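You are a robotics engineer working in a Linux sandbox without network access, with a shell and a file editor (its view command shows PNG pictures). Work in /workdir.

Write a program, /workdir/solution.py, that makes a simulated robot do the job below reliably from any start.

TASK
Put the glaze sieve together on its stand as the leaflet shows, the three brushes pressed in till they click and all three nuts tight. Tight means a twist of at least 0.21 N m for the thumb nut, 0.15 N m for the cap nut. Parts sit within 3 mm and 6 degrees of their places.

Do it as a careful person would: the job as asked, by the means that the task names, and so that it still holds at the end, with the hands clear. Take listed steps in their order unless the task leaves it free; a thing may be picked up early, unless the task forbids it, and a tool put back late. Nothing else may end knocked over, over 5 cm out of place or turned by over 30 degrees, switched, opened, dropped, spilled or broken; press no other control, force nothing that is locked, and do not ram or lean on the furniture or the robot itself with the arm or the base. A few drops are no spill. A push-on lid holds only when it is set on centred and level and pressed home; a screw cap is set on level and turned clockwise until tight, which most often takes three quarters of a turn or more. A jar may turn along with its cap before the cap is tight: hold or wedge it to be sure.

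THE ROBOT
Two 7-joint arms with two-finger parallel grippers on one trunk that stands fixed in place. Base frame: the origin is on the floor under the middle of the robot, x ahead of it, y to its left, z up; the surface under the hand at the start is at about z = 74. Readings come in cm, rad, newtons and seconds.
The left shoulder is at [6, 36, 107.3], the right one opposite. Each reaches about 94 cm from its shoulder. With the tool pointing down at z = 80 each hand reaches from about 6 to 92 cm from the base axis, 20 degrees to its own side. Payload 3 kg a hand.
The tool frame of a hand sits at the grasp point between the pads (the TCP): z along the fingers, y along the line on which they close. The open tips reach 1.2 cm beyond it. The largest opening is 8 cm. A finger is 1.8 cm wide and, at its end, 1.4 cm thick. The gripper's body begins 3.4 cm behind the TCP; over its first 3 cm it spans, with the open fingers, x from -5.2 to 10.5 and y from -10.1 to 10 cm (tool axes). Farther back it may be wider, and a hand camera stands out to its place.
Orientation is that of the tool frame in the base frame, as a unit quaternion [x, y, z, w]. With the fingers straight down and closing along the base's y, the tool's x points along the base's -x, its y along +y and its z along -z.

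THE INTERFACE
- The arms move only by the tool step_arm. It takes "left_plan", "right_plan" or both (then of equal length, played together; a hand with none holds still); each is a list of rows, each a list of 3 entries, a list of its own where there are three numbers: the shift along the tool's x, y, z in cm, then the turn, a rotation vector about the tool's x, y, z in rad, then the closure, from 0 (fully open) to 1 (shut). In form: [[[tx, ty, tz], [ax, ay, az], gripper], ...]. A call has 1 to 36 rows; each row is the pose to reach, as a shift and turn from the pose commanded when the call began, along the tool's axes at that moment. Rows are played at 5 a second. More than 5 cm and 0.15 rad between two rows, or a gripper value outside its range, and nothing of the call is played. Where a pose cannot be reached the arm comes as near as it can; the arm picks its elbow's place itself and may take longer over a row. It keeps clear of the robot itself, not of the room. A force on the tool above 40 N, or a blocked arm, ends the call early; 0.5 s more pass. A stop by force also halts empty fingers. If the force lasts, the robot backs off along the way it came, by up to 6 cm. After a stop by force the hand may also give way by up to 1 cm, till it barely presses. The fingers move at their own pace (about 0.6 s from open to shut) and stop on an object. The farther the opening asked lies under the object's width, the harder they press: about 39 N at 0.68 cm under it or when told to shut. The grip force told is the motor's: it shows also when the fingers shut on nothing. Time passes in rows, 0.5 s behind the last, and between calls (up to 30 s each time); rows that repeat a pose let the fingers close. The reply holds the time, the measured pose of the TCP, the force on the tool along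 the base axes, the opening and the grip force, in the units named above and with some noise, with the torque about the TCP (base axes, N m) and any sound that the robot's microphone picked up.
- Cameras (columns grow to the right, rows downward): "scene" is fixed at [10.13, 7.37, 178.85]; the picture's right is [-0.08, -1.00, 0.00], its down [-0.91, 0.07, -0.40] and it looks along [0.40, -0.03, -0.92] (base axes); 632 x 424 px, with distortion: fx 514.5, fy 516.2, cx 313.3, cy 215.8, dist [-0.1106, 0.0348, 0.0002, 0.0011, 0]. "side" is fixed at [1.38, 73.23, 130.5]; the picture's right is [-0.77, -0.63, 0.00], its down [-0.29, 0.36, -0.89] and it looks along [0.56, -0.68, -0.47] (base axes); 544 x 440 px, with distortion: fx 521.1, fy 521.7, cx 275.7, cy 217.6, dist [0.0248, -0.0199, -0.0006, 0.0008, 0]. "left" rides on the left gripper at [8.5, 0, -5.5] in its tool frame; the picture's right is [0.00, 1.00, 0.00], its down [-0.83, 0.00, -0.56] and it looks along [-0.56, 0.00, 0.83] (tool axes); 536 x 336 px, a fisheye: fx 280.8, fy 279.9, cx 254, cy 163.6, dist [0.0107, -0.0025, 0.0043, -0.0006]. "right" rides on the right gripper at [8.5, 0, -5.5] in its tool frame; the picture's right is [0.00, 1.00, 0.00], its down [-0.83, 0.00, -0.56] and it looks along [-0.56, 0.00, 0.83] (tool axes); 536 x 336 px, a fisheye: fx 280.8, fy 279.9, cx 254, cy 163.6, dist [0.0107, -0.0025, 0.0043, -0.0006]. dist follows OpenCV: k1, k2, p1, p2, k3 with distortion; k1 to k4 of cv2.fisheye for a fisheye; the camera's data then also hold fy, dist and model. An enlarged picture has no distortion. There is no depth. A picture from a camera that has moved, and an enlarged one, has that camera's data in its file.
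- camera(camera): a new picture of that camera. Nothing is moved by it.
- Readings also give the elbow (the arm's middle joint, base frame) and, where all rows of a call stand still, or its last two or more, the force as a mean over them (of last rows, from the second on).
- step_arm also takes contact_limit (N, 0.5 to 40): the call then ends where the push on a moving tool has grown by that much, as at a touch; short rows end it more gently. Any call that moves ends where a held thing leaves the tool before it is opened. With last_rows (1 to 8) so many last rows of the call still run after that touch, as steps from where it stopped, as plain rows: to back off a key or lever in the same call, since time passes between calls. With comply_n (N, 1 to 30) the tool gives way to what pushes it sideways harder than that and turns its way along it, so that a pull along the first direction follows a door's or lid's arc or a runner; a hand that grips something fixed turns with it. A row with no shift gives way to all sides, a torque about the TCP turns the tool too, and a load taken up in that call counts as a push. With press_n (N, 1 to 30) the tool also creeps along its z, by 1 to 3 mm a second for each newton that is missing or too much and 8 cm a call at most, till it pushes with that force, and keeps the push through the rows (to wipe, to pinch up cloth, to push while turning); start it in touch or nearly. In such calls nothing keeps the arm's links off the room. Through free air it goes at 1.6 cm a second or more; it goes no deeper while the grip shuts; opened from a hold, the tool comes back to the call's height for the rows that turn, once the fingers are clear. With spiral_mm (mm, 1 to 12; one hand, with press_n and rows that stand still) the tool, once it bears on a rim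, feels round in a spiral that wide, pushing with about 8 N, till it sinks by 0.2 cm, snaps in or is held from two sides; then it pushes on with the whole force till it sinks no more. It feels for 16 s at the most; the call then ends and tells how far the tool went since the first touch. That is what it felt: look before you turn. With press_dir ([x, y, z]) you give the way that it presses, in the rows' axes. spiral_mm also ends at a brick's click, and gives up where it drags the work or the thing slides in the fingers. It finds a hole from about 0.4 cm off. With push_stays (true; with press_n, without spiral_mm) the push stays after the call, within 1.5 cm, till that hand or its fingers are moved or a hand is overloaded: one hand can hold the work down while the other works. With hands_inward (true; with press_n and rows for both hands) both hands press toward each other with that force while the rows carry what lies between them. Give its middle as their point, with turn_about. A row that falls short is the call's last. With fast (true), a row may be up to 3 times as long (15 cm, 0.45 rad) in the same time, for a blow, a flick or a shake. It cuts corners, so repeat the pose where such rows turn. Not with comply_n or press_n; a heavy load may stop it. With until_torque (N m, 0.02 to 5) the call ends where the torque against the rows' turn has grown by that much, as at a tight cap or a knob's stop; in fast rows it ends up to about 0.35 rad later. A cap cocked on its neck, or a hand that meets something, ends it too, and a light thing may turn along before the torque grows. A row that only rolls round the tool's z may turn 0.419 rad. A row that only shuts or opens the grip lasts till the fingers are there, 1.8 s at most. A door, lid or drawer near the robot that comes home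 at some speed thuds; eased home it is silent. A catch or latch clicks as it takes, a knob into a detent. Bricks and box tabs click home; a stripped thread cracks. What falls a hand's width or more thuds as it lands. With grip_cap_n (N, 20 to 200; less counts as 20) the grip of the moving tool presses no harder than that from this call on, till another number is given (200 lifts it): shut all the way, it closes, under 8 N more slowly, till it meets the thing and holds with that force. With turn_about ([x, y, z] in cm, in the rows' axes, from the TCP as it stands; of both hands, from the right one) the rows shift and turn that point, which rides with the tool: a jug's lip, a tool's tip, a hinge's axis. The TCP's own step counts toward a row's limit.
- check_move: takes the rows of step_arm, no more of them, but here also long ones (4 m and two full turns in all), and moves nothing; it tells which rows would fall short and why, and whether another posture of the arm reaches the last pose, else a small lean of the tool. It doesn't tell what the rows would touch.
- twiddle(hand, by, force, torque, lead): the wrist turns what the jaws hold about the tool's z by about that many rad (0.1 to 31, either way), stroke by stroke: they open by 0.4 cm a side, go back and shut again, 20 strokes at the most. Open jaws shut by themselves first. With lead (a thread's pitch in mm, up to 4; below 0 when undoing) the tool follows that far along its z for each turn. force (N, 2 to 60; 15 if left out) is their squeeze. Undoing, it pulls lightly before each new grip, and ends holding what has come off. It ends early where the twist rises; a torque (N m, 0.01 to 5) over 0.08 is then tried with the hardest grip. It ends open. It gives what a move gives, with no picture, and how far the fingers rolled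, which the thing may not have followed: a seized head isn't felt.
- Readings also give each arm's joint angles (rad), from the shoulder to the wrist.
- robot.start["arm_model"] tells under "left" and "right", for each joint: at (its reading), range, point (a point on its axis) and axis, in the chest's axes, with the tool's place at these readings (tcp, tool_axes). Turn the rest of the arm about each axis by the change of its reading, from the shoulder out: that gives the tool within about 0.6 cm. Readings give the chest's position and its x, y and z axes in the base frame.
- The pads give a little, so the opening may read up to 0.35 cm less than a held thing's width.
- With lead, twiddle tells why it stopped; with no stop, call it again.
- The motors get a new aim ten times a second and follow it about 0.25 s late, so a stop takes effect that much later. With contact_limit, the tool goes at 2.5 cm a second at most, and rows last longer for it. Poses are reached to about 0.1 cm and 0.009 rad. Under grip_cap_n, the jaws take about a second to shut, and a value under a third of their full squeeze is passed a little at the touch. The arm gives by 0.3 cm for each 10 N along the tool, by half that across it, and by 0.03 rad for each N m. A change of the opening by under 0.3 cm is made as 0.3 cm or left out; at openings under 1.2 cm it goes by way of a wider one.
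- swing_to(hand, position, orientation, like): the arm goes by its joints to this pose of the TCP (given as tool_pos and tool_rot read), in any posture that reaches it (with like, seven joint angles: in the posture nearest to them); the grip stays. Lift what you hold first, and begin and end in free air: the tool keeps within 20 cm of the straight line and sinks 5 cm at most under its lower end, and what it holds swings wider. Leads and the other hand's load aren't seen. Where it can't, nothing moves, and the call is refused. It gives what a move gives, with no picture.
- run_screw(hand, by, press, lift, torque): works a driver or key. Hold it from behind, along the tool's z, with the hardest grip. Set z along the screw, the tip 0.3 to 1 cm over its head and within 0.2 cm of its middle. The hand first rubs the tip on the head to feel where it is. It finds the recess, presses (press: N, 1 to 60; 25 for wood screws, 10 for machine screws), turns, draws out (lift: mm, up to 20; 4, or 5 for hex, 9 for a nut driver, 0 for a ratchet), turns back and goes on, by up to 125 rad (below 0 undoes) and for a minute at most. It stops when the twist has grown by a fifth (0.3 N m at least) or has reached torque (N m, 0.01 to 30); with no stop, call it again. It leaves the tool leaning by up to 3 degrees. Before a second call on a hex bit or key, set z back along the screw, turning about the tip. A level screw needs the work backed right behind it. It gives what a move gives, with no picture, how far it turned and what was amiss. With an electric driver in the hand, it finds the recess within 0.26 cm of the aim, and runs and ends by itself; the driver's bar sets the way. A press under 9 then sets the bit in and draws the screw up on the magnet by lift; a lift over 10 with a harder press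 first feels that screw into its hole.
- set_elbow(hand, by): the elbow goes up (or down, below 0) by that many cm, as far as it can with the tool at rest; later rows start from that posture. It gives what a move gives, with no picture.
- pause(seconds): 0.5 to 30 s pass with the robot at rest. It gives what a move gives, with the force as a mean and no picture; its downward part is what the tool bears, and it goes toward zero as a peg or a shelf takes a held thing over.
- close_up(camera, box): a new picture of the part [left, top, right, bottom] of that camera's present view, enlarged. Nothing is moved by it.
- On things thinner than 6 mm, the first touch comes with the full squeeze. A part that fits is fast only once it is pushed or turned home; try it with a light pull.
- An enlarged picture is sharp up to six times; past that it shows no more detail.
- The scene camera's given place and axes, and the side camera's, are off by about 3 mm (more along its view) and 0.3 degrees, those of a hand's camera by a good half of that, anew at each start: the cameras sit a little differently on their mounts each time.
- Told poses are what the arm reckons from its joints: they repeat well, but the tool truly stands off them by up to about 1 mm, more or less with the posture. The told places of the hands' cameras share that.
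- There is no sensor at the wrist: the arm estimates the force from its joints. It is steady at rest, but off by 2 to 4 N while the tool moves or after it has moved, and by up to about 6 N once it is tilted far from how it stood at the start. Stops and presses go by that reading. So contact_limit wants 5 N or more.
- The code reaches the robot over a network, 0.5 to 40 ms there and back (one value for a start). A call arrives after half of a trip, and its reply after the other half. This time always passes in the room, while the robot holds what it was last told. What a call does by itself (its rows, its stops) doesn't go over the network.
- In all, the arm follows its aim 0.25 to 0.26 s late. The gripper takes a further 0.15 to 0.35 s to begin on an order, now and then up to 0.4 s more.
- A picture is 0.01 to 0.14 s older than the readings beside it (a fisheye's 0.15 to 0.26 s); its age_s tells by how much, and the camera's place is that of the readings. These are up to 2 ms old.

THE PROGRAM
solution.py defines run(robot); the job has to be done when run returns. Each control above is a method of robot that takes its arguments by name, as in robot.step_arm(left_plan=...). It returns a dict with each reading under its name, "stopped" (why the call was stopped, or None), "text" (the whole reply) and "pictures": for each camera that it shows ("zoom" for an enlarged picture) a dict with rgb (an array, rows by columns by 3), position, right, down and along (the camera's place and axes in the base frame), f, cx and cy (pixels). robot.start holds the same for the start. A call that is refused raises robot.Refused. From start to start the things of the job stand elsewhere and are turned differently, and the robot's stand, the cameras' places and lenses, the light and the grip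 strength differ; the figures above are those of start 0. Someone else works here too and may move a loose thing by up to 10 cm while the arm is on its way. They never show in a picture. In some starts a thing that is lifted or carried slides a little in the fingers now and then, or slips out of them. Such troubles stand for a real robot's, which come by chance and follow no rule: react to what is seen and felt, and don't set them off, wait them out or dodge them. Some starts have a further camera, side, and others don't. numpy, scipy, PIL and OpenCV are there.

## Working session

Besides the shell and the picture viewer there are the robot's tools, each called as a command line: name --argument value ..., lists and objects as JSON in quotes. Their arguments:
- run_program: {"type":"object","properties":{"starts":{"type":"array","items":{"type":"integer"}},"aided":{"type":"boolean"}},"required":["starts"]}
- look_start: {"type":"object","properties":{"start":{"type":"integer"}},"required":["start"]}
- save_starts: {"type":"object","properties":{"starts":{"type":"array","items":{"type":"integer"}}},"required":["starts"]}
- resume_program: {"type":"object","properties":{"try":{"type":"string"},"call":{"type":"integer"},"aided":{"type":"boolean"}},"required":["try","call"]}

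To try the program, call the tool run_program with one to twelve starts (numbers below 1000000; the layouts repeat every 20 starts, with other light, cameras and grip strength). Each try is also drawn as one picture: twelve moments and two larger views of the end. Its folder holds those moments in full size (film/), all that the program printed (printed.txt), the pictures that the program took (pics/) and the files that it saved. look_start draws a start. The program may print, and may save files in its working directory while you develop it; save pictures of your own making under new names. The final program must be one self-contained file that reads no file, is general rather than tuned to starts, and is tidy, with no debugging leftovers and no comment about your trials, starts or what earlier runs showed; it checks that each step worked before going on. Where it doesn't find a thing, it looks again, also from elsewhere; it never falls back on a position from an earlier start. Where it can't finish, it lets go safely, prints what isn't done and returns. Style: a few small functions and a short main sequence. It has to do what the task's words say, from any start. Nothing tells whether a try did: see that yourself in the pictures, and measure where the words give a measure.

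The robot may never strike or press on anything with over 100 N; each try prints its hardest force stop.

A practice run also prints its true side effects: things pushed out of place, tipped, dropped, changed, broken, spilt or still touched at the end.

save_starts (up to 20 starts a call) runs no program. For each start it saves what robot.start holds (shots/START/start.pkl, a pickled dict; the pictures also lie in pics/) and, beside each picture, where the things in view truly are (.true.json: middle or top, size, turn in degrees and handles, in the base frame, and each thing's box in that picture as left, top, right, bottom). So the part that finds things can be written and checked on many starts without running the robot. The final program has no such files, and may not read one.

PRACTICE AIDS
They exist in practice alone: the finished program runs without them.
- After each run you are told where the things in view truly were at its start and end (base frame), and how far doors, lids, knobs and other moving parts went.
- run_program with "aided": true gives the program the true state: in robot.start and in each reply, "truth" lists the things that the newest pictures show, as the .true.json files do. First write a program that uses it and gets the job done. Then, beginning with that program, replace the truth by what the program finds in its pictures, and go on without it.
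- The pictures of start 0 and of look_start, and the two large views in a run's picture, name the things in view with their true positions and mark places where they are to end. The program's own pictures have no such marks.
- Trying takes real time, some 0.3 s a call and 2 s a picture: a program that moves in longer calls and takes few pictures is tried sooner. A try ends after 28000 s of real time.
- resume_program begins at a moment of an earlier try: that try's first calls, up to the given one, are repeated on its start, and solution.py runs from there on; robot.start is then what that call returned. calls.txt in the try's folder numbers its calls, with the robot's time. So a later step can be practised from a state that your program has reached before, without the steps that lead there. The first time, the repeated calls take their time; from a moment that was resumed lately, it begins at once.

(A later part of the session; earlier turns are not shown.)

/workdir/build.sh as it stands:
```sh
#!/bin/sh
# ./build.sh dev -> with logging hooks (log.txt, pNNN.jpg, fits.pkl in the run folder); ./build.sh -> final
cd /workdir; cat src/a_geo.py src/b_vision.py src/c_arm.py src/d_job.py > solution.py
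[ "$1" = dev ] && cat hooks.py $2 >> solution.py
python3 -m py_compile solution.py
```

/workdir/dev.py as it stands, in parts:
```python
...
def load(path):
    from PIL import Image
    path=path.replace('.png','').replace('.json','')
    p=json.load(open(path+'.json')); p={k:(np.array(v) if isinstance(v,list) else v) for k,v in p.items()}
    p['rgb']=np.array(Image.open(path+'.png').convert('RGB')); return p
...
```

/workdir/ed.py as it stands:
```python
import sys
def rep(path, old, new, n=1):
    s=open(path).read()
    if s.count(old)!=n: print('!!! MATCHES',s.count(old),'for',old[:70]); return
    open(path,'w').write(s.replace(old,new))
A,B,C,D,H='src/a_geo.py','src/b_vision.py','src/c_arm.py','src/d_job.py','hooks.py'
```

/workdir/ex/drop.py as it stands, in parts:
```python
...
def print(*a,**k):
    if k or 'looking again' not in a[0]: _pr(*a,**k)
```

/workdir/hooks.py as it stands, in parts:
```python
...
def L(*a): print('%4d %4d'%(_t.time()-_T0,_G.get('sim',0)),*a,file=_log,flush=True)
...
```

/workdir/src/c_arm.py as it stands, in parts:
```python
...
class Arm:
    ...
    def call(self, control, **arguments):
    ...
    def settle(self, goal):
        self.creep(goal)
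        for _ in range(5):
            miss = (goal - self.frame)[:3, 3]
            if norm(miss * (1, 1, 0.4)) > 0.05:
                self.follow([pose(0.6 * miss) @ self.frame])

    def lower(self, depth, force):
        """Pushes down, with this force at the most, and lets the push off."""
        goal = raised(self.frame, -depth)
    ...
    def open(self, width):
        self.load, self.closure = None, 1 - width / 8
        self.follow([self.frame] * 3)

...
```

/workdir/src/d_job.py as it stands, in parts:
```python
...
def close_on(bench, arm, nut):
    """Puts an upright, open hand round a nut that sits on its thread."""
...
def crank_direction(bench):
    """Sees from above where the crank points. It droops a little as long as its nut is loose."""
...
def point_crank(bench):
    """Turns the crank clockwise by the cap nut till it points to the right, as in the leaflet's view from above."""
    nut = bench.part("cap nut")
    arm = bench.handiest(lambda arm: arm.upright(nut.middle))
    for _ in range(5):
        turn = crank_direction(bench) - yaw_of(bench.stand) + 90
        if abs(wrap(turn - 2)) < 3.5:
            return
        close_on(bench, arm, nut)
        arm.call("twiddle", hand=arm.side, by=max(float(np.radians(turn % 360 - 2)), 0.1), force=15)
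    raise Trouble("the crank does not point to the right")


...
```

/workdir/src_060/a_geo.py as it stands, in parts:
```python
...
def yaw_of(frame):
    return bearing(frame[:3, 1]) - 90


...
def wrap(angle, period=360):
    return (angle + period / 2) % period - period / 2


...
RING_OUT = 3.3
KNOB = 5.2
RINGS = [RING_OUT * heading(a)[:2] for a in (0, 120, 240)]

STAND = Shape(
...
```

```bash
cd /workdir && awk '/DROPPED/{n++} n>=1' runs/061_start1104/log.txt | grep -v ' r3 ' | cut -c1-300 | head -24
```

```text
 335  326 DROPPED on bridge [ 73.63 -48.6   77.7 ]
 339  333 free_hands ok
 387  333 in_reach plan_to_seat 16 brush 6.9 right [ 79. -24.  77. -40.   0.  10.] [ 66. -11.  84.  68.   0.  10.]
 396  368 recognise p086 brush r2 0.81 [ 79.12 -23.76  74.  ] y0.0 t0.0
 396  368 look_at ok 0.07
 399  372 pick_up ok
 412  383    fit find_load p087 BRUSH 0.79 [ 66.01 -11.    84.52] y108.3 t0.5 d [ 0.05 -0.01 -0.01] ERR [-0.01  0.02 -0.  ] y-74 t1
 412  383    fit find_seat p087 ROTOR 0.71 [ 63.82 -13.45  82.2 ] y48.1 t0.0 d [ 0.05 -0.05  0.  ] ERR [-0.02 -0.03 -0.05] y-42 t0
 412  383 aim goal [ 66.03 -10.95  84.47  68.15   0.45  10.35] held [-0.6  -0.03  3.47]
 415  385    fit find_load p088 BRUSH 0.76 [ 66.03 -10.99  83.56] y108.3 t0.2 d [ 0.03  0.   -0.03] ERR [0.02 0.12 0.03] y-74 t1
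 415  385    fit find_seat p088 ROTOR 0.70 [ 63.83 -13.45  82.2 ] y48.1 t0.0 d [0.01 0.   0.  ] ERR [-0.01 -0.03 -0.05] y-42 t0
 415  385 aim goal [ 66.03 -10.97  84.5   68.09   0.75  10.22] held [-0.61 -0.06  3.5 ]
 421  390   step_arm 264 right {'contact_limit': 10} [66.08, -10.91, 84.54] F [-1.3, 0.2, 8.2] w 2.67 []
 422  391 set_in ok
 426  394    fit find_seat p089 ROTOR 0.68 [ 63.8  -13.48  82.2 ] y47.9 t0.0 d [-0.04 -0.03  0.  ] ERR [ 0.05  0.04 -0.05] y-42 t0
 426  394    fit is_seated p089 BRUSH 0.86 [ 65.99 -11.02  81.08] y108.3 t0.1 d [-0.02  0.01  0.13] ERR [-0.01  0.09 -0.05] y-74 t0
 426  394    fit is_seated p089 BRUSH 0.86 [ 65.98 -11.03  81.08] y108.3 t0.1 d [-0.03  0.    0.07] ERR [-0.02  0.08 -0.04] y-74 t0
 426  394 leave_seated ok
 426  394 === MOUNT pressing brush 1 in call 269
 436  409   step_arm 277 right {'contact_limit': 22} [65.87, -11.19, 85.62] F [0.4, 0.4, 2.3] w 0.0 ['heard: snap', "stopped in row 13 (right hand): the force on the tool changed by as much as was asked; the commanded pose now lies on the row's line, as far along as "]
 437  410 === MOUNT brush 2 call 278
 442  410 in_reach plan_to_seat 150 brush 2.5 right [ 45. -23.  77.  60.   0.  10.] [ 61. -13.  84. 168.   0.  10.]
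 450  424 recognise p090 brush r2 0.78 [ 45.25 -22.48  74.  ] y0.0 t0.0
 450  424 look_at ok 0.10
```

```bash
cd /workdir && grep -n "TROUBLE\|out of reach\|DROP\|free_hands\|blocked" runs/061_start1104/log.txt | cut -c1-420
```

```text
109: 335  326 DROPPED on bridge [ 73.63 -48.6   77.7 ]
110: 339  333 free_hands ok
168: 485  466 free_hands ok
220: 599  576 DROPPED on bridge [ 73.77 -34.59  75.6 ]
221: 603  584 free_hands ok
268: 703  675 free_hands ok
```

```bash
cd /workdir && sed -n 160,169p runs/061_start1104/log.txt | cut -c1-420
```

```text
 450  424 recognise p090 brush r2 0.78 [ 45.25 -22.48  74.  ] y0.0 t0.0
 450  424 look_at ok 0.10
 452  429 pick_up ok
 462  438   step_arm 294 right {'contact_limit': 12} [75.04, -47.4, 82.06] F [-0.7, 0.1, 1.1] w 2.67 ["stopped in row 5 (right hand): the force on the tool changed by as much as was asked; the commanded pose now lies on the row's line, as far along as t"]
 476  453   step_arm 299 right {'contact_limit': 7} [45.32, -22.5, 77.44] F [-0.6, 0.1, 3.5] w 2.67 []
 480  458 recognise p091 brush r2 0.81 [ 45.3 -22.5  74. ] y0.0 t0.0
 480  458 look_at ok 0.04
 480  458 stand_down ok
 485  466 free_hands ok
 486  466 recognise p092 brush r3 0.81 [ 45.21 -22.57  74.  ] y0.0 t0.0
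```

```bash
cd /workdir && grep -H "'contact_limit': 12" runs/0{4,5,6}*/log.txt | sed 's#runs/##; s#/log.txt##; s/{.contact_limit.: 12}//' | cut -c1-190; ls runs/061_start1104/film; grep -E "^29[0-9] " runs/061_start1104/calls.txt; python3 - <<'EOF'
import pickle,numpy as np
f=open('/workdir/runs/061_start1104/joints.pkl','rb'); L=[]
while True:
    try: L.append(pickle.load(f))
    except EOFError: break
i=[k for k,l in enumerate(L) if abs(l[1][0]-75.04)<.02 and abs(l[1][2]-82.06)<.02][0]
for l in L[i-3:i+3]: print(l)
EOF
```

```text
041_start500: 881  781   step_arm 425 left  [38.21, 8.93, 78.93] F [1.9, -0.1, -0.6] w 4.07 ['left hand out of reach: row 5 (row 5: joint 6 at its end ; short by 0.3 cm and 0.0 rad)']
045_start707:1483 1451   step_arm 646 left  [50.89, 12.33, 92.28] F [-1.3, 1.7, 0.3] w 4.27 ['left hand out of reach: row 1 (row 1: joint 2, 7 at its end ; short by 0.1 cm and 0.122 rad)']
045_start711: 564  463   step_arm 287 left  [56.14, 9.55, 95.76] F [-3.7, 3.0, 1.4] w 0.27 ["stopped in row 6 (left hand): the force on the tool changed by as much as was asked; the commande
045_start716: 665  544   step_arm 367 right  [50.09, -19.14, 83.15] F [-2.7, -1.0, 0.5] w 4.2 ['right hand out of reach: row 2 (row 2: joint 1, 6 at its end ; short by 0.6 cm and 0.017 rad)'
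045_start716: 666  545   step_arm 368 right  [50.13, -19.14, 82.42] F [-3.8, 0.5, -0.5] w 4.2 ['right hand out of reach: row 3 (row 3: joint 1, 6 at its end ; short by 0.7 cm and 0.017 rad)'
057_start907: 247  244   step_arm 165 right  [50.56, 12.43, 94.04] F [1.2, -0.9, 1.3] w 0.5 ["stopped in row 3 (right hand): the force on the tool changed by as much as was asked; the comman
060_start1128: 610  436   step_arm 321 right  [41.72, -2.4, 78.82] F [-1.8, -2.5, -2.7] w 2.69 ['right hand out of reach: row 1 (row 1: joint 6 at its end ; short by 0.4 cm and 0.052 rad)']
061_start1104: 462  438   step_arm 294 right  [75.04, -47.4, 82.06] F [-0.7, 0.1, 1.1] w 2.67 ["stopped in row 5 (right hand): the force on the tool changed by as much as was asked; the comm
061_start1110: 267  244   step_arm 163 right  [53.87, -20.33, 79.46] F [2.2, -0.8, 0.8] w 0.0 ['stopped in row 14 (right hand): the held thing left the tool; the commanded pose is now the me
00_0s.png
01_19s.png
02_54s.png
03_82s.png
04_124s.png
05_163s.png
06_245s.png
07_307s.png
08_414s.png
09_496s.png
10_615s.png
11_675s.png
290 429.1 s check_move
291 430.1 s step_arm
292 436.3 s step_arm
293 437.0 s step_arm
294 438.8 s step_arm
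295 440.1 s step_arm
296 445.8 s step_arm
297 446.5 s step_arm
298 449.2 s step_arm
299 453.7 s step_arm
('right', [45.29, -22.5, 79.2], [-0.498, 0.863, -0.045, -0.076], [-0.096, 0.314, 0.389, 2.545, -0.527, 0.49, -0.274], [23.3, -34.52, 134.99])
('right', [75.18, -47.39, 83.68], [0.829, -0.553, 0.072, 0.046], [-0.459, 0.768, 0.372, 1.632, -0.588, 0.764, -1.737], [31.99, -45.49, 124.71])
('right', [75.07, -47.54, 83.61], [0.829, -0.552, 0.073, 0.051], [-0.456, 0.766, 0.367, 1.632, -0.595, 0.77, -1.731], [32.01, -45.39, 124.7])
('right', [75.04, -47.4, 82.06], [0.83, -0.551, 0.073, 0.049], [-0.447, 0.794, 0.354, 1.63, -0.606, 0.742, -1.723], [32.41, -45.51, 123.91])
('right', [74.99, -47.48, 85.22], [0.83, -0.551, 0.073, 0.049], [-0.463, 0.735, 0.377, 1.644, -0.578, 0.784, -1.747], [31.38, -45.29, 125.61])
('right', [45.35, -22.54, 85.53], [-0.498, 0.863, -0.044, -0.076], [-0.147, 0.112, 0.485, 2.58, -0.29, 0.618, -0.459], [17.19, -33.81, 137.9])
```

```bash
cd /workdir && ls runs/061_start1104/pics | grep scene | head -3; python3 -c "
import cv2,glob
f=sorted(glob.glob('runs/061_start1104/pics/*scene.png'))[1]
a=cv2.imread(f); b=cv2.imread('runs/061_start1104/film/08_414s.png'); b=cv2.resize(b,(int(b.shape[1]*a.shape[0]/b.shape[0]),a.shape[0]))
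cv2.imwrite('v/a.png',cv2.hconcat([a,b]))"
```

```text
000_scene.json
000_scene.png
009_scene.json
```

View /workdir/v/a.png

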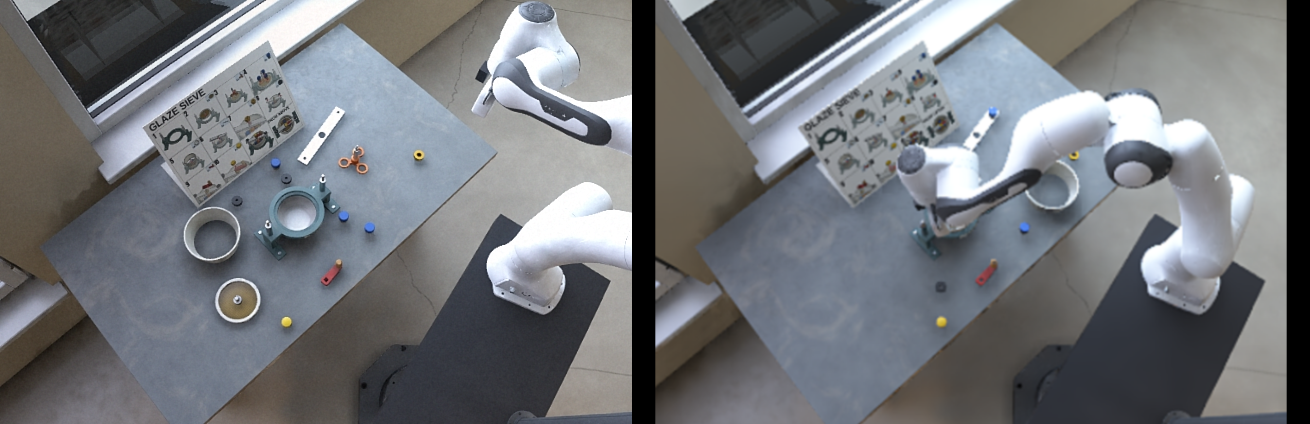

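```bash
cd /workdir && for d in runs/059_* runs/060_*; do echo -n "${d#runs/}: "; grep "fit measure_stand" $d/log.txt | tail -1 | sed -E 's/.*\] y([-0-9.]+) .*/stand \1 |/' | tr '\n' ' '; awk '/MOUNT turning/{on=1} on' $d/log.txt | grep -E "crank_direction ok|twiddle" | sed -E "s/.*crank_direction ok ([-0-9.]+)/dir \1/; s/.*'by': ([0-9]\.[0-9]{1,2}).*rolled: ([0-9.]+).*strokes: ([0-9]+).*/(by \1 r \2 s\3)/" | tr '\n' ' '; echo; done; cat ends.py; python3 ends.py 060 2>&1 | tail -14
```

```text
059_start1001: stand 6.9 | dir -119.81 (by 5.60 r 5.603 s3) dir -79.30 
059_start1003: stand -6.3 | dir -63.04 (by 0.54 r 0.541 s1) dir -94.25 
059_start1006: stand -7.3 | dir -134.65 (by 5.59 r 5.603 s3) dir -96.87 
059_start1008: stand -12.8 | dir -251.76 (by 3.64 r 3.648 s3) dir -99.56 
059_start1009: stand -5.5 | dir -127.47 (by 5.68 r 5.69 s3) dir -94.69 
059_start1012: stand -2.9 | dir -238.40 (by 3.70 r 3.7 s3) dir -92.27 
059_start1013: stand -10.2 | dir -253.91 (by 3.56 r 3.56 s3) dir -98.05 
059_start1017: stand 3.4 | dir -124.69 (by 5.58 r 5.585 s3) dir -84.08 
059_start1018: stand -11.1 | dir -140.55 (by 5.55 r 5.55 s3) dir -97.89 
059_start1022: stand 2.1 | dir -240.70 (by 3.58 r 3.578 s3) dir -89.46 (by 6.22 r 6.213 s4) dir -89.84 (by 6.21 r 6.213 s4) dir -88.47 
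059_start1034: stand -9.0 | dir -246.53 (by 3.67 r 3.665 s3) dir -96.56 
059_start1043: stand -6.1 | dir -65.80 (by 0.49 r 0.489 s1) dir -93.87 
060_start1100: stand 6.4 | dir 58.13 (by 2.43 r 2.443 s2) dir -81.31 
060_start1104: stand -12.0 | dir -133.74 (by 5.69 r 5.69 s3) dir -102.47 
060_start1105: stand 2.5 | dir -239.03 (by 3.60 r 3.595 s3) dir -86.08 
060_start1107: stand -1.0 | dir -58.71 (by 0.52 r 0.524 s1) dir -88.05 
060_start1108: stand -12.6 | dir -250.29 (by 3.67 r 3.665 s3) dir -100.20 
060_start1109: stand -5.3 | dir -129.12 (by 5.65 r 5.655 s3) dir -94.31 
060_start1110: stand -10.6 | 
060_start1111: stand 9.2 | dir -235.93 (by 3.54 r 3.543 s3) dir -79.02 
060_start1115: stand -3.8 | dir -241.97 (by 3.66 r 3.665 s3) dir -90.11 
060_start1116: stand -5.9 | dir -238.93 (by 3.75 r 3.752 s3) dir -97.42 (by 6.22 r 6.213 s4) dir -96.12 
060_start1119: stand -3.8 | dir -240.61 (by 3.68 r 3.683 s3) dir -91.12 
060_start1128: stand -12.5 | dir -78.67 (by 0.38 r 0.384 s1) dir -100.97 
# ends.py RUN: events worth a look in each try
import sys,glob,re
for d in sorted(glob.glob('runs/%s_*'%sys.argv[1])):
    print('==',d[5:])
    name=''
    for l in open(d+'/log.txt'):
        if 'MOUNT' in l: name=l.split('MOUNT ')[1].split(' call')[0]
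        if re.search('leant|blocked|REFUSED|SWING|out of reach|thud|crack|press_bush',l) or 'passed its' in l and 'pressing' not in name or 'TROUBLE' in l and l.split()[2] not in('aim','look_at'):
            print('  ',name,'|',re.sub(' +',' ',l.strip())[:170])
   crank | 1098 1020 stand_down TROUBLE the crank slipped out of the fingers
== 060_start1128
   brush 3 | 459 318 set_in TROUBLE the brush slipped out of the fingers
   brush 3 | 529 373 stand_down TROUBLE the brush slipped out of the fingers
   brush 3 | 608 433 step_arm 318 right {} [41.8, -2.39, 78.62] F [-1.8, -0.5, -2.1] w 2.69 ['right hand out of reach: row 32 (row 32: joint 6 at its end ; short by 0.5 cm and 0.087 r
   brush 3 | 610 435 step_arm 320 right {} [41.72, -2.37, 78.69] F [-3.6, -2.2, -2.3] w 2.69 ['right hand out of reach: row 1 (row 1: joint 6 at its end ; short by 0.3 cm and 0.052 ra
   brush 3 | 610 436 step_arm 321 right {'contact_limit': 12} [41.72, -2.4, 78.82] F [-1.8, -2.5, -2.7] w 2.69 ['right hand out of reach: row 1 (row 1: joint 6 at its end ; short by 0
   brush 3 | 613 439 step_arm 322 right {'contact_limit': 7} [41.67, -2.49, 77.17] F [-0.8, -1.7, -1.0] w 2.69 ['right hand out of reach: row 13 (row 13: joint 6 at its end ; short by
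   crank | 1389 1224 stand_down TROUBLE the crank slipped out of the fingers
   crank | 1471 1325 step_arm 737 left {} [52.87, -4.47, 88.67] F [-1.4, -0.3, 1.0] w 0.0 ['heard: thud', 'stopped in row 33 (left hand): the held thing left the tool; the commanded
   crank | 1471 1325 stand_down TROUBLE the crank slipped out of the fingers
   crank | 1601 1489 step_arm 833 right {} [35.25, -51.24, 88.6] F [-1.2, -0.2, -1.2] w 3.08 ['right hand out of reach: row 26 (row 26: joint 6, 7 at its end ; short by 2.7 cm and 0
   crank | 1601 1489 step_arm 834 right {} [35.17, -51.16, 88.79] F [-0.8, 0.3, -0.9] w 3.08 ['right hand out of reach: row 1 (row 1: joint 6, 7 at its end ; short by 1.7 cm and 0.0
   crank | 1603 1494 SWING right [34.98, -55.04, 109.99]
```

```bash
cd /workdir && cat > e2.py <<'EOF'
from ed import *
rep(D, '''    """Turns the crank clockwise by the cap nut till it points to the right, as in the leaflet's view from above."""
''', '''    """Turns the crank clockwise by the cap nut till it points to the right, as in the leaflet's view from above.

    The crank and the rotor share the play of the square. A long turn ends early, as a short one is more exact.
    """
''')
rep(D, '''    for _ in range(5):
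        turn = crank_direction(bench) - yaw_of(bench.stand) + 90
        if abs(wrap(turn - 2)) < 3.5:
            return
        close_on(bench, arm, nut)
        arm.call("twiddle", hand=arm.side, by=max(float(np.radians(turn % 360 - 2)), 0.1), force=15)
''', '''    for tolerance in np.linspace(1.6, 4, 8):
        turn = (crank_direction(bench) - yaw_of(bench.stand) + 90 - SQUARE_PLAY / 2) % 360
        if abs(wrap(turn)) < tolerance:
            return
        close_on(bench, arm, nut)
        arm.call("twiddle", hand=arm.side, by=float(np.radians(turn if 6 < turn < 60 else (turn - 25) % 360)), force=15)
''')
rep(A, '''KNOB = 5.2
''', '''KNOB = 5.2
SQUARE_PLAY = 5.0
''')
EOF
PYTHONPATH=. python3 e2.py && ./build.sh dev && awk 'length>125' src/*.py | wc -l
```

```text
2
```

run_program --starts '[1201,1202,1203,1206,1207,1210,1212,1213,1214,1217,1218,1224]'

```text
start 1201: the program ran to its end; ended at 1497 s after 652 calls; force stops 0; side effects: none; picture: runs/062_start1201/film.png
truly, at the start (base frame, cm): mesh screen middle [41.5, 29.8, 75.8], turned 82.0 degrees; brush rotor middle [60.8, -11.9, 78.9], turned 157.0 degrees; sieve hopper middle [60.6, 36.4, 77.0], turned -115.0 degrees; sieve bridge middle [75.3, -15.0, 74.6], turned -74.0 degrees; brass bush middle [73.9, 3.0, 75.1], turned -21.0 degrees; sieve crank middle [71.0, 15.5, 76.3], turned 81.0 degrees; sieve brush middle [46.9, -15.7, 75.7], turned 107.0 degrees; sieve brush middle [41.6, 14.5, 75.7], turned 77.0 degrees; sieve brush middle [59.2, -22.8, 75.7], turned 106.0 degrees; thumb nut middle [36.6, 6.5, 74.7], turned -140.0 degrees; thumb nut middle [45.3, -22.7, 74.7], turned 30.0 degrees; cap nut middle [47.0, 17.4, 74.9], turned 130.0 degrees; catch bowl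 middle [56.2, 7.2, 76.3], turned 7.0 degrees
truly, at the end (base frame, cm): mesh screen middle [56.2, 7.2, 82.2], turned 79.0 degrees; brush rotor middle [57.1, 7.2, 87.1], turned -87.0 degrees; sieve hopper middle [56.3, 7.2, 84.0], turned -125.0 degrees; sieve bridge middle [56.2, 7.2, 87.6], turned -83.0 degrees; brass bush middle [56.2, 7.2, 88.2], turned -99.0 degrees; sieve crank middle [56.6, 4.7, 91.9], turned -81.0 degrees; sieve brush middle [54.8, 4.2, 82.6], turned -79.0 degrees; sieve brush middle [54.4, 9.9, 82.6], turned -105.0 degrees; sieve brush middle [59.5, 7.4, 82.6], turned 58.0 degrees; thumb nut middle [55.1, 16.9, 89.0], turned -88.0 degrees; thumb nut middle [57.4, -2.4, 89.0], turned 52.0 degrees; cap nut middle [56.2, 7.2, 91.7], turned -51.0 degrees
The sieve is together.
real 1865 s

start 1202: the program ran to its end; ended at 1530 s after 662 calls; force stops 0; side effects: none; picture: runs/062_start1202/film.png
truly, at the start (base frame, cm): mesh screen middle [39.9, 26.7, 75.8], turned -170.0 degrees; brush rotor middle [43.0, -15.5, 78.9], turned -30.0 degrees; sieve hopper middle [60.2, 35.0, 77.0], turned -56.0 degrees; sieve bridge middle [70.0, -24.0, 74.6], turned -88.0 degrees; brass bush middle [58.6, -13.0, 75.1], turned -155.0 degrees; sieve crank middle [51.3, -35.2, 76.3], turned 98.0 degrees; sieve brush middle [81.4, -28.4, 75.7], turned -111.0 degrees; sieve brush middle [75.6, -15.1, 75.7], turned 36.0 degrees; sieve brush middle [79.8, -22.2, 75.7], turned -157.0 degrees; thumb nut middle [72.9, 1.0, 74.7], turned -166.0 degrees; thumb nut middle [62.9, -20.4, 74.7], turned -136.0 degrees; cap nut middle [45.3, 5.1, 74.9], turned 92.0 degrees; catch bowl middle [57.5, 2.6, 76.3], turned 2.0 degrees
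truly, at the end (base frame, cm): mesh screen middle [57.6, 2.6, 82.2], turned -168.0 degrees; brush rotor middle [58.4, 2.6, 87.1], turned -91.0 degrees; sieve hopper middle [57.5, 2.6, 84.0], turned -165.0 degrees; sieve bridge middle [57.6, 2.6, 87.6], turned -88.0 degrees; brass bush middle [57.6, 2.7, 88.2], turned -163.0 degrees; sieve crank middle [57.8, 0.1, 91.9], turned -86.0 degrees; sieve brush middle [55.9, -0.2, 82.6], turned -21.0 degrees; sieve brush middle [60.9, 2.5, 82.6], turned -147.0 degrees; sieve brush middle [56.0, 5.5, 82.6], turned 100.0 degrees; thumb nut middle [57.2, 12.3, 89.0], turned 119.0 degrees; thumb nut middle [57.9, -7.1, 89.0], turned -107.0 degrees; cap nut middle [57.6, 2.6, 91.7], turned -126.0 degrees
Mishap: the hopper slipped out of the fingers.
The sieve is together.
real 1983 s

start 1203: the program ran to its end; ended at 1494 s after 668 calls; force stops 0; side effects: none; picture: runs/062_start1203/film.png
truly, at the start (base frame, cm): mesh screen middle [47.4, 21.7, 75.8], turned 177.0 degrees; brush rotor middle [35.3, -29.8, 78.9], turned -66.0 degrees; sieve hopper middle [64.8, 14.8, 77.0], turned -106.0 degrees; sieve bridge middle [49.6, -39.6, 74.6], turned -92.0 degrees; brass bush middle [41.5, -41.8, 75.1], turned 61.0 degrees; sieve crank middle [62.7, -19.7, 76.3], turned 52.0 degrees; sieve brush middle [41.9, -3.9, 75.7], turned 15.0 degrees; sieve brush middle [37.0, -8.4, 75.7], turned 79.0 degrees; sieve brush middle [58.7, -32.1, 75.7], turned -149.0 degrees; thumb nut middle [67.0, -10.0, 74.7], turned 107.0 degrees; thumb nut middle [43.2, 4.7, 74.7], turned 90.0 degrees; cap nut middle [31.8, -0.1, 74.9], turned -104.0 degrees; catch bowl middle [52.6, -5.3, 76.3], turned -6.0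 degrees
truly, at the end (base frame, cm): mesh screen middle [52.6, -5.2, 82.2], turned 173.0 degrees; brush rotor middle [53.4, -5.3, 87.1], turned -100.0 degrees; sieve hopper middle [52.6, -5.2, 84.0], turned -108.0 degrees; sieve bridge middle [52.6, -5.2, 87.6], turned -96.0 degrees; brass bush middle [52.7, -5.2, 88.1], turned 95.0 degrees; sieve crank middle [52.5, -7.7, 91.9], turned -94.0 degrees; sieve brush middle [55.8, -5.7, 82.6], turned -123.0 degrees; sieve brush middle [51.4, -2.1, 82.7], turned 150.0 degrees; sieve brush middle [50.5, -7.7, 82.7], turned 31.0 degrees; thumb nut middle [51.5, -15.0, 89.0], turned 81.0 degrees; thumb nut middle [53.6, 4.3, 89.0], turned 37.0 degrees; cap nut middle [52.7, -5.2, 91.7], turned -179.0 degrees
Mishap: the bridge slipped out of the fingers.
The sieve is together.
real 1948 s

start 1206: the program ran to its end; ended at 1552 s after 686 calls; force stops 0; side effects: none; picture: runs/062_start1206/film.png
truly, at the start (base frame, cm): mesh screen middle [53.6, 22.3, 75.8], turned 107.0 degrees; brush rotor middle [45.3, -23.6, 78.9], turned 113.0 degrees; sieve hopper middle [86.7, 28.8, 77.0], turned 65.0 degrees; sieve bridge middle [64.4, -22.8, 74.6], turned -29.0 degrees; brass bush middle [71.0, -36.6, 75.1], turned 55.0 degrees; sieve crank middle [53.1, 5.7, 76.3], turned -177.0 degrees; sieve brush middle [76.4, 8.5, 75.7], turned -4.0 degrees; sieve brush middle [53.8, -3.5, 75.7], turned -127.0 degrees; sieve brush middle [75.8, -5.6, 75.7], turned 41.0 degrees; thumb nut middle [56.2, -12.1, 74.7], turned 48.0 degrees; thumb nut middle [71.0, 29.9, 74.7], turned -104.0 degrees; cap nut middle [76.1, 13.3, 74.9], turned -59.0 degrees; catch bowl middle [65.3, 4.1, 76.3], turned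 -7.0 degrees; leaflet middle [95.7, -8.6, 87.3], turned -92.0 degrees
truly, at the end (base frame, cm): mesh screen middle [65.2, 4.0, 82.2], turned 101.0 degrees; brush rotor middle [66.0, 3.8, 87.1], turned -100.0 degrees; sieve hopper middle [65.3, 4.0, 84.0], turned 70.0 degrees; sieve bridge middle [65.2, 4.0, 87.6], turned 83.0 degrees; brass bush middle [65.2, 4.0, 88.2], turned 78.0 degrees; sieve crank middle [65.0, 1.5, 91.9], turned -94.0 degrees; sieve brush middle [64.1, 7.1, 82.6], turned -75.0 degrees; sieve brush middle [68.5, 3.4, 82.6], turned -6.0 degrees; sieve brush middle [63.1, 1.5, 82.6], turned 134.0 degrees; thumb nut middle [64.0, -5.5, 89.0], turned 59.0 degrees; thumb nut middle [66.5, 13.7, 89.0], turned -129.0 degrees; cap nut middle [65.2, 4.0, 91.7], turned 85.0 degrees
The sieve is together.
real 1892 s

start 1207: the program ran to its end; ended at 1808 s after 888 calls; force stops 0; side effects: none; picture: runs/062_start1207/film.png
truly, at the start (base frame, cm): mesh screen middle [38.6, 37.7, 75.8], turned 13.0 degrees; brush rotor middle [43.6, -11.4, 78.9], turned -125.0 degrees; sieve hopper middle [56.8, 35.4, 77.0], turned -95.0 degrees; sieve bridge middle [53.6, -14.3, 74.6], turned -96.0 degrees; brass bush middle [39.2, -25.9, 75.1], turned -158.0 degrees; sieve crank middle [68.8, -19.2, 76.3], turned -177.0 degrees; sieve brush middle [30.6, -25.4, 75.7], turned 155.0 degrees; sieve brush middle [42.1, 2.2, 75.7], turned 151.0 degrees; sieve brush middle [69.0, -11.9, 75.7], turned -54.0 degrees; thumb nut middle [61.5, -2.0, 74.7], turned 43.0 degrees; thumb nut middle [60.5, 5.2, 74.7], turned 128.0 degrees; cap nut middle [65.1, 22.6, 74.9], turned -103.0 degrees; leaflet middle [78.1, 14.9, 87.3],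 turned -90.0 degrees; catch bowl middle [50.7, 12.3, 76.3], turned -1.0 degrees
truly, at the end (base frame, cm): mesh screen middle [50.6, 12.3, 82.2], turned -7.0 degrees; brush rotor middle [49.9, 11.9, 87.1], turned 125.0 degrees; sieve hopper middle [50.5, 12.2, 84.0], turned -74.0 degrees; sieve bridge middle [50.6, 12.4, 87.6], turned -91.0 degrees; brass bush middle [50.5, 12.4, 88.1], turned -136.0 degrees; sieve crank middle [49.1, 14.6, 91.7], turned 125.0 degrees; sieve brush middle [47.9, 10.4, 82.6], turned -120.0 degrees; sieve brush middle [53.6, 10.9, 82.7], turned -113.0 degrees; sieve brush middle [50.4, 15.6, 82.6], turned -139.0 degrees; thumb nut middle [50.8, 22.0, 89.0], turned -22.0 degrees; thumb nut middle [50.5, 2.6, 89.0], turned -142.0 degrees; cap nut middle [50.6, 12.4, 92.3], turned -160.0 degrees
Mishap: the left hand was held up on its way.
Mishap: the left hand was held up on its way.
Mishap: the left hand was held up on its way.
Mishap: the left hand was held up on its way.
Mishap: the left hand was held up on its way.
Mishap: the left hand was held up on its way.
Mishap: the left hand was held up on its way.
Stopped: this step keeps going wrong. Not done: tightening the cap nut, turning the crank to the right.
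real 1791 s

start 1210: the program ran to its end; ended at 1617 s after 744 calls; force stops 0; side effects: none; picture: runs/062_start1210/film.png
truly, at the start (base frame, cm): mesh screen middle [49.1, 31.5, 75.8], turned -13.0 degrees; brush rotor middle [39.4, -20.0, 78.9], turned 61.0 degrees; sieve hopper middle [67.1, 18.9, 77.0], turned -16.0 degrees; sieve bridge middle [61.4, -20.9, 74.6], turned -180.0 degrees; brass bush middle [47.3, -26.6, 75.1], turned 155.0 degrees; sieve crank middle [72.9, -38.3, 76.3], turned -152.0 degrees; sieve brush middle [48.7, -32.1, 75.7], turned -120.0 degrees; sieve brush middle [72.4, -1.8, 75.7], turned -143.0 degrees; sieve brush middle [62.8, -38.3, 75.7], turned 79.0 degrees; thumb nut middle [44.0, 8.4, 74.7], turned 161.0 degrees; thumb nut middle [43.2, 1.0, 74.7], turned 123.0 degrees; cap nut middle [68.8, 4.2, 74.9], turned -27.0 degrees; catch bowl middle [57.4, -2.3, 76.3], turned -11.0 degrees; leaflet middle [90.6, -2.0, 87.3], turned -99.0 degrees
truly, at the end (base frame, cm): mesh screen middle [57.4, -2.3, 82.2], turned -35.0 degrees; brush rotor middle [58.2, -2.5, 87.1], turned -103.0 degrees; sieve hopper middle [57.3, -2.4, 84.0], turned 16.0 degrees; sieve bridge middle [57.3, -2.4, 87.6], turned 79.0 degrees; brass bush middle [57.4, -2.3, 88.2], turned 175.0 degrees; sieve crank middle [57.0, -4.8, 91.9], turned -98.0 degrees; sieve brush middle [60.6, -3.0, 82.6], turned 168.0 degrees; sieve brush middle [55.1, -4.7, 82.6], turned 146.0 degrees; sieve brush middle [56.4, 0.9, 82.6], turned 144.0 degrees; thumb nut middle [59.1, 7.2, 89.0], turned 115.0 degrees; thumb nut middle [55.6, -11.9, 89.0], turned -164.0 degrees; cap nut middle [57.4, -2.3, 91.7], turned 178.0 degrees
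Mishap: the hopper slipped out of the fingers.
The sieve is together.
real 1935 s

start 1212: the program ran to its end; ended at 1454 s after 637 calls; force stops 1, the hardest at 40 N; side effects: none; picture: runs/062_start1212/film.png
truly, at the start (base frame, cm): mesh screen middle [46.8, 28.5, 75.8], turned -151.0 degrees; brush rotor middle [40.3, -24.5, 78.9], turned -163.0 degrees; sieve hopper middle [66.3, 26.1, 77.0], turned 101.0 degrees; sieve bridge middle [75.4, -34.5, 74.6], turned -91.0 degrees; brass bush middle [47.2, -15.2, 75.1], turned -61.0 degrees; sieve crank middle [66.9, -29.4, 76.3], turned -20.0 degrees; sieve brush middle [73.4, -6.1, 75.7], turned 167.0 degrees; sieve brush middle [50.2, -25.7, 75.7], turned -34.0 degrees; sieve brush middle [55.0, -41.2, 75.7], turned 84.0 degrees; thumb nut middle [72.8, -0.6, 74.7], turned -18.0 degrees; thumb nut middle [41.8, -9.9, 74.7], turned -85.0 degrees; cap nut middle [49.5, -36.6, 74.9], turned 130.0 degrees; catch bowl middle [61.0, -2.1, 76.3], turned -3.0 degrees
truly, at the end (base frame, cm): mesh screen middle [61.0, -2.1, 82.2], turned -150.0 degrees; brush rotor middle [61.8, -2.1, 87.1], turned -95.0 degrees; sieve hopper middle [61.0, -2.1, 84.0], turned 70.0 degrees; sieve bridge middle [60.9, -2.0, 87.6], turned -93.0 degrees; brass bush middle [61.0, -2.1, 88.1], turned -48.0 degrees; sieve crank middle [61.0, -4.6, 91.9], turned -90.0 degrees; sieve brush middle [59.6, 0.9, 82.6], turned -9.0 degrees; sieve brush middle [59.1, -4.7, 82.6], turned 142.0 degrees; sieve brush middle [64.3, -2.3, 82.6], turned 23.0 degrees; thumb nut middle [61.4, 7.6, 89.0], turned -155.0 degrees; thumb nut middle [60.5, -11.8, 89.0], turned -93.0 degrees; cap nut middle [61.0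, -2.1, 91.7], turned -147.0 degrees
The sieve is together.
real 1884 s

start 1213: the program ran to its end; ended at 1523 s after 663 calls; force stops 0; side effects: none; picture: runs/062_start1213/film.png
truly, at the start (base frame, cm): mesh screen middle [53.6, 24.1, 75.8], turned -114.0 degrees; brush rotor middle [51.1, -13.3, 78.9], turned 104.0 degrees; sieve hopper middle [79.5, 24.3, 77.0], turned -5.0 degrees; sieve bridge middle [76.3, -20.1, 74.6], turned -120.0 degrees; brass bush middle [53.3, -31.4, 75.1], turned -118.0 degrees; sieve crank middle [78.0, -5.4, 76.3], turned 170.0 degrees; sieve brush middle [61.8, -18.1, 75.7], turned -107.0 degrees; sieve brush middle [46.1, -23.8, 75.7], turned -24.0 degrees; sieve brush middle [43.3, -34.7, 75.7], turned 22.0 degrees; thumb nut middle [56.9, 7.1, 74.7], turned 165.0 degrees; thumb nut middle [67.0, 26.8, 74.7], turned 158.0 degrees; cap nut middle [44.9, -1.8, 74.9], turned 134.0 degrees; catch bowl middle [66.1, 0.9, 76.3], turned -10.0 degrees
truly, at the end (base frame, cm): mesh screen middle [66.2, 1.0, 82.2], turned -124.0 degrees; brush rotor middle [67.0, 0.8, 87.1], turned -103.0 degrees; sieve hopper middle [66.1, 0.9, 84.0], turned -4.0 degrees; sieve bridge middle [66.2, 1.0, 87.6], turned -100.0 degrees; brass bush middle [66.1, 0.9, 88.2], turned -116.0 degrees; sieve crank middle [65.8, -1.5, 91.9], turned -97.0 degrees; sieve brush middle [63.9, -1.4, 82.6], turned 79.0 degrees; sieve brush middle [69.4, 0.3, 82.6], turned -94.0 degrees; sieve brush middle [65.2, 4.1, 82.7], turned 88.0 degrees; thumb nut middle [67.8, 10.5, 89.0], turned 141.0 degrees; thumb nut middle [64.4, -8.6, 89.0], turned 104.0 degrees; cap nut middle [66.2, 0.9, 91.7], turned 122.0 degrees
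The sieve is together.
real 1894 s

start 1214: the program ran to its end; ended at 1588 s after 729 calls; force stops 0; side effects: none; picture: runs/062_start1214/film.png
truly, at the start (base frame, cm): mesh screen middle [44.5, 14.5, 75.8], turned -178.0 degrees; brush rotor middle [59.9, -35.8, 78.9], turned -89.0 degrees; sieve hopper middle [66.1, 24.3, 77.0], turned -72.0 degrees; sieve bridge middle [68.3, -14.7, 74.6], turned -87.0 degrees; brass bush middle [41.8, -22.0, 75.1], turned 135.0 degrees; sieve crank middle [43.9, -39.0, 76.3], turned -46.0 degrees; sieve brush middle [41.6, -16.2, 75.7], turned 31.0 degrees; sieve brush middle [68.8, -31.0, 75.7], turned 61.0 degrees; sieve brush middle [41.1, -28.0, 75.7], turned 112.0 degrees; thumb nut middle [59.1, 10.1, 74.7], turned 8.0 degrees; thumb nut middle [32.5, -28.1, 74.7], turned 67.0 degrees; cap nut middle [34.1, -15.4, 74.9], turned 8.0 degrees; catch bowl middle [54.9, -9.2, 76.3], turned -9.0 degrees
truly, at the end (base frame, cm): mesh screen middle [54.9, -9.2, 82.2], turned -172.0 degrees; brush rotor middle [55.7, -9.3, 87.1], turned -101.0 degrees; sieve hopper middle [54.9, -9.2, 84.0], turned -139.0 degrees; sieve bridge middle [54.8, -9.1, 87.6], turned 81.0 degrees; brass bush middle [54.9, -9.2, 88.1], turned 126.0 degrees; sieve crank middle [54.6, -11.6, 91.9], turned -96.0 degrees; sieve brush middle [58.1, -9.8, 82.6], turned -12.0 degrees; sieve brush middle [52.7, -11.6, 82.6], turned -111.0 degrees; sieve brush middle [53.8, -6.0, 82.6], turned 146.0 degrees; thumb nut middle [56.4, 0.4, 89.0], turned -16.0 degrees; thumb nut middle [53.4, -18.7, 89.0], turned 42.0 degrees; cap nut middle [54.9, -9.1, 91.7], turned 43.0 degrees
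Mishap: the brush does not go in.
The sieve is together.
real 2079 s

start 1217: the program ran to its end; ended at 1537 s after 671 calls; force stops 0; side effects: none; picture: runs/062_start1217/film.png
truly, at the start (base frame, cm): mesh screen middle [47.1, 36.3, 75.8], turned -146.0 degrees; brush rotor middle [60.0, -21.3, 78.9], turned -82.0 degrees; sieve hopper middle [68.0, 32.5, 77.0], turned -64.0 degrees; sieve bridge middle [76.5, -12.4, 74.6], turned -87.0 degrees; brass bush middle [48.1, -13.3, 75.1], turned 168.0 degrees; sieve crank middle [73.9, 15.2, 76.3], turned 68.0 degrees; sieve brush middle [72.9, 2.8, 75.7], turned -67.0 degrees; sieve brush middle [43.9, 12.0, 75.7], turned 98.0 degrees; sieve brush middle [71.1, -11.8, 75.7], turned 149.0 degrees; thumb nut middle [49.5, 3.8, 74.7], turned 76.0 degrees; thumb nut middle [54.2, -12.8, 74.7], turned 169.0 degrees; cap nut middle [55.0, -5.6, 74.9], turned 163.0 degrees; catch bowl middle [62.9, 13.0, 76.3], turned 3.0 degrees
truly, at the end (base frame, cm): mesh screen middle [62.9, 13.0, 82.2], turned -161.0 degrees; brush rotor middle [63.7, 13.0, 87.1], turned -90.0 degrees; sieve hopper middle [62.9, 13.0, 84.0], turned -29.0 degrees; sieve bridge middle [62.9, 13.0, 87.6], turned -87.0 degrees; brass bush middle [62.9, 13.0, 88.1], turned -132.0 degrees; sieve crank middle [63.1, 10.5, 91.9], turned -85.0 degrees; sieve brush middle [66.2, 13.0, 82.6], turned -29.0 degrees; sieve brush middle [61.2, 15.9, 82.6], turned -93.0 degrees; sieve brush middle [61.2, 10.2, 82.6], turned 151.0 degrees; thumb nut middle [62.4, 22.7, 89.0], turned 4.0 degrees; thumb nut middle [63.4, 3.3, 89.0], turned -143.0 degrees; cap nut middle [62.9, 13.0, 91.7], turned 71.0 degrees
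The sieve is together.
real 1843 s

start 1218: the program ran to its end; ended at 1555 s after 690 calls; force stops 0; side effects: none; picture: runs/062_start1218/film.png
truly, at the start (base frame, cm): mesh screen middle [63.3, 34.3, 75.8], turned 15.0 degrees; brush rotor middle [45.8, -16.2, 78.9], turned -94.0 degrees; sieve hopper middle [88.3, 26.2, 77.0], turned -80.0 degrees; sieve bridge middle [71.1, -35.6, 74.6], turned 92.0 degrees; brass bush middle [77.7, -9.8, 75.1], turned 123.0 degrees; sieve crank middle [81.5, 0.3, 76.3], turned 136.0 degrees; sieve brush middle [59.1, -36.6, 75.7], turned 93.0 degrees; sieve brush middle [48.9, -33.5, 75.7], turned 89.0 degrees; sieve brush middle [58.3, 9.0, 75.7], turned 142.0 degrees; thumb nut middle [52.3, 8.0, 74.7], turned 92.0 degrees; thumb nut middle [77.3, 12.3, 74.7], turned 138.0 degrees; cap nut middle [54.7, 1.2, 74.9], turned 15.0 degrees; catch bowl middle [67.8, 1.1, 76.3], turned -11.0 degrees
truly, at the end (base frame, cm): mesh screen middle [67.9, 1.1, 82.2], turned 12.0 degrees; brush rotor middle [68.7, 0.9, 87.1], turned -103.0 degrees; sieve hopper middle [67.8, 1.1, 84.0], turned -78.0 degrees; sieve bridge middle [67.9, 1.0, 87.6], turned 79.0 degrees; brass bush middle [67.9, 1.1, 88.1], turned 35.0 degrees; sieve crank middle [67.5, -1.4, 91.9], turned -98.0 degrees; sieve brush middle [71.1, 0.3, 82.6], turned 39.0 degrees; sieve brush middle [65.6, -1.4, 82.6], turned -92.0 degrees; sieve brush middle [66.9, 4.2, 82.6], turned 88.0 degrees; thumb nut middle [66.0, -8.4, 89.0], turned 129.0 degrees; thumb nut middle [69.7, 10.6, 89.0], turned -178.0 degrees; cap nut middle [67.9, 1.0, 91.7], turned -96.0 degrees
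The sieve is together.
real 1854 s

start 1224: the program ran to its end; ended at 1676 s after 689 calls; force stops 0; side effects: none; picture: runs/062_start1224/film.png
truly, at the start (base frame, cm): mesh screen middle [63.2, 14.9, 75.8], turned 180.0 degrees; brush rotor middle [61.3, -38.4, 78.9], turned -45.0 degrees; sieve hopper middle [79.4, 4.9, 77.0], turned -104.0 degrees; sieve bridge middle [73.9, -40.4, 74.6], turned -87.0 degrees; brass bush middle [45.7, -51.1, 75.1], turned 153.0 degrees; sieve crank middle [46.7, -5.9, 76.3], turned -96.0 degrees; sieve brush middle [45.2, -22.5, 75.7], turned 6.0 degrees; sieve brush middle [53.1, -21.2, 75.7], turned 98.0 degrees; sieve brush middle [79.1, -23.8, 75.7], turned 178.0 degrees; thumb nut middle [74.0, -22.1, 74.7], turned -140.0 degrees; thumb nut middle [81.6, -8.1, 74.7], turned -87.0 degrees; cap nut middle [49.0, 12.1, 74.9], turned -9.0 degrees; catch bowl middle [63.8, -13.4, 76.3], turned -12.0 degrees
truly, at the end (base frame, cm): mesh screen middle [63.9, -13.5, 82.2], turned -174.0 degrees; brush rotor middle [64.7, -13.7, 87.1], turned -105.0 degrees; sieve hopper middle [63.8, -13.4, 84.0], turned -84.0 degrees; sieve bridge middle [63.9, -13.4, 87.6], turned -102.0 degrees; brass bush middle [63.9, -13.5, 88.4], turned -177.0 degrees; sieve crank middle [63.5, -16.0, 91.9], turned -100.0 degrees; sieve brush middle [63.1, -10.3, 82.7], turned 51.0 degrees; sieve brush middle [67.1, -14.3, 82.6], turned 84.0 degrees; sieve brush middle [61.6, -15.8, 82.6], turned 68.0 degrees; thumb nut middle [61.7, -22.9, 89.0], turned 161.0 degrees; thumb nut middle [65.9, -3.9, 89.0], turned -167.0 degrees; cap nut middle [63.9, -13.5, 91.7], turned -154.0 degrees
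The sieve is together.
real 2055 s
```

```bash
cd /workdir && cp -r src src_062; W=330 ./lg 062 1207 "MOUNT crank" 60 | grep -v "fit \|look_at\|recognise\|aim goal" | head -34
```

```text
1333 1169 === MOUNT crank call 524
1341 1177 read_rotor [50.7 12.24 82.2 ] y-63.1 t0.0
1343 1177 in_reach plan_to_seat 4 crank 4.0 right [ 71. -19. 75. 183. 0. 0.] [ 50. 12. 91. 207. 0. 0.]
1347 1187 elbow right [70.45, -18.8, 82.7] [0.01 0.71 0.28]
1355 1197 pick_up ok
1377 1215 step_arm 556 right {'cl': 10} [50.31, 12.15, 90.98] F [-0.6, -0.5, 2.9] w 2.13 []
1379 1216 set_in ok
1388 1220 turn_to_helper ok
1393 1225 leave_seated ok
1393 1225 === MOUNT cap nut call 564
1399 1233 in_reach plan_to_seat 150 cap nut 0.7 left [ 34. 7. 76. -120. 0. 0.] [ 51. 12. 93. -79. 0. 0.]
1414 1253 pick_up ok
1418 1255 elbow left [34.05, 6.58, 80.4] [-1.5 -0.3 2.44]
1436 1267 step_arm 588 left {'cl': 10} [50.62, 12.79, 93.42] F [0.2, 0.0, 0.0] w 2.49 ["row 8 (left hand): CONTACT
1451 1276 step_arm 598 left {'cl': 10} [50.65, 12.87, 93.4] F [0.3, 0.0, -0.7] w 2.46 ["row 8 (left hand): CONTACT
1470 1282 step_arm 599 left {'press_n': 9} [50.44, 12.55, 92.91] F [1.4, 0.9, 0.2] w 2.46 ['the left tool went since the first touch: [-0.21, -0.25, -0.5]', 'row 10 (left hand): it sank and bears again, or is held from two sides; the commanded pose is now the measured one']
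1470 1282 set_in ok
1475 1285 leave_seated ok
1475 1285 === MOUNT tightening the cap nut call 603
1479 1292 elbow left [35.01, 54.96, 110.03] [-0.88 -0.68 0.27]
1480 1292 crank_direction ok -235.53
1496 1312 check left: row 9 (row 9: joint 4 at its end (1 is at the shoulder); short by 1.0 cm and 0.07 rad; another posture of the arm reaches 
```

```bash
cd /workdir && W=200 ./lg 062 1224 "MOUNT bush" 24 | grep -v "look_at\|recognise"; grep -h "press_bush" runs/0{59,60,62}_*/log.txt | cut -c1-100 | sed 's/np.float64//g' | awk '{print $4,$5}' | tr -d '[](),' | awk '{printf "%.2f ", ($1<$2?$1:$2)}'
```

```text
 728 579 === MOUNT bush call 374
 733 579 in_reach plan_to_seat 150 bush 1.4 right [ 46. -51. 76. 20. 0. 0.] [ 64. -13. 90. 68. 0. 0.]
 745 599 pick_up ok
 760 610 fit find_load p080 BUSH 0.83 [ 63.74 -13.37 93.44] y47.5 t1.1 d [-0.04 -0.02 -0.04] 
 760 610 fit find_seat p080 BRIDGE 0.81 [ 63.76 -13.39 86.96] y77.6 t0.0 d [-0.02 -0.08 -0.04] 
 760 610 aim goal [ 63.75 -13.4 89.59 67.41 -0.68 -0.83] held [0.02 0.02 2.59]
 763 612 fit find_load p081 BUSH 0.83 [ 63.76 -13.35 92.58] y47.6 t0.3 d [-0.01 0.04 -0.02] 
 763 612 fit find_seat p081 BRIDGE 0.82 [ 63.75 -13.39 86.97] y77.7 t0.0 d [-0.03 -0.08 -0.03] 
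 763 612 aim goal [ 63.74 -13.43 89.61 67.57 -0.84 -0.68] held [-0.01 0.05 2.61]
 779 620 step_arm 398 right {'cl': 10} [63.75, -13.46, 89.6] F [0.2, 0.9, 1.7] w 2.86 []
 781 621 step_arm 399 right {'cl': 10} [63.76, -13.39, 89.59] F [-0.7, -1.3, 5.5] w 2.86 []
 782 622 set_in ok
 788 626 fit is_seated p082 BUSH 0.93 [ 63.81 -13.39 86.95] y47.5 t0.3 d [ 0.06 0. -0.05] 
 788 626 fit is_seated p082 BUSH 0.93 [ 63.81 -13.39 86.94] y47.5 t0.3 d [ 0.06 0.01 -0.04] 
 788 626 leave_seated ok
 788 626 === MOUNT pressing the bush in call 404
 800 641 step_arm 416 right {'cl': 26} [63.71, -13.38, 90.58] F [-0.1, 0.7, 0.2] w 2.05 ["row 18 (right hand): CONTACT
 802 643 === MOUNT left thumb nut call 417
 804 643 in_reach plan_to_seat 150 thumb nut 1.0 right [55. 5. 75. 90. 0. 0.] [66. -4. 90. 98. 0. 0.]
 817 660 pick_up ok
```

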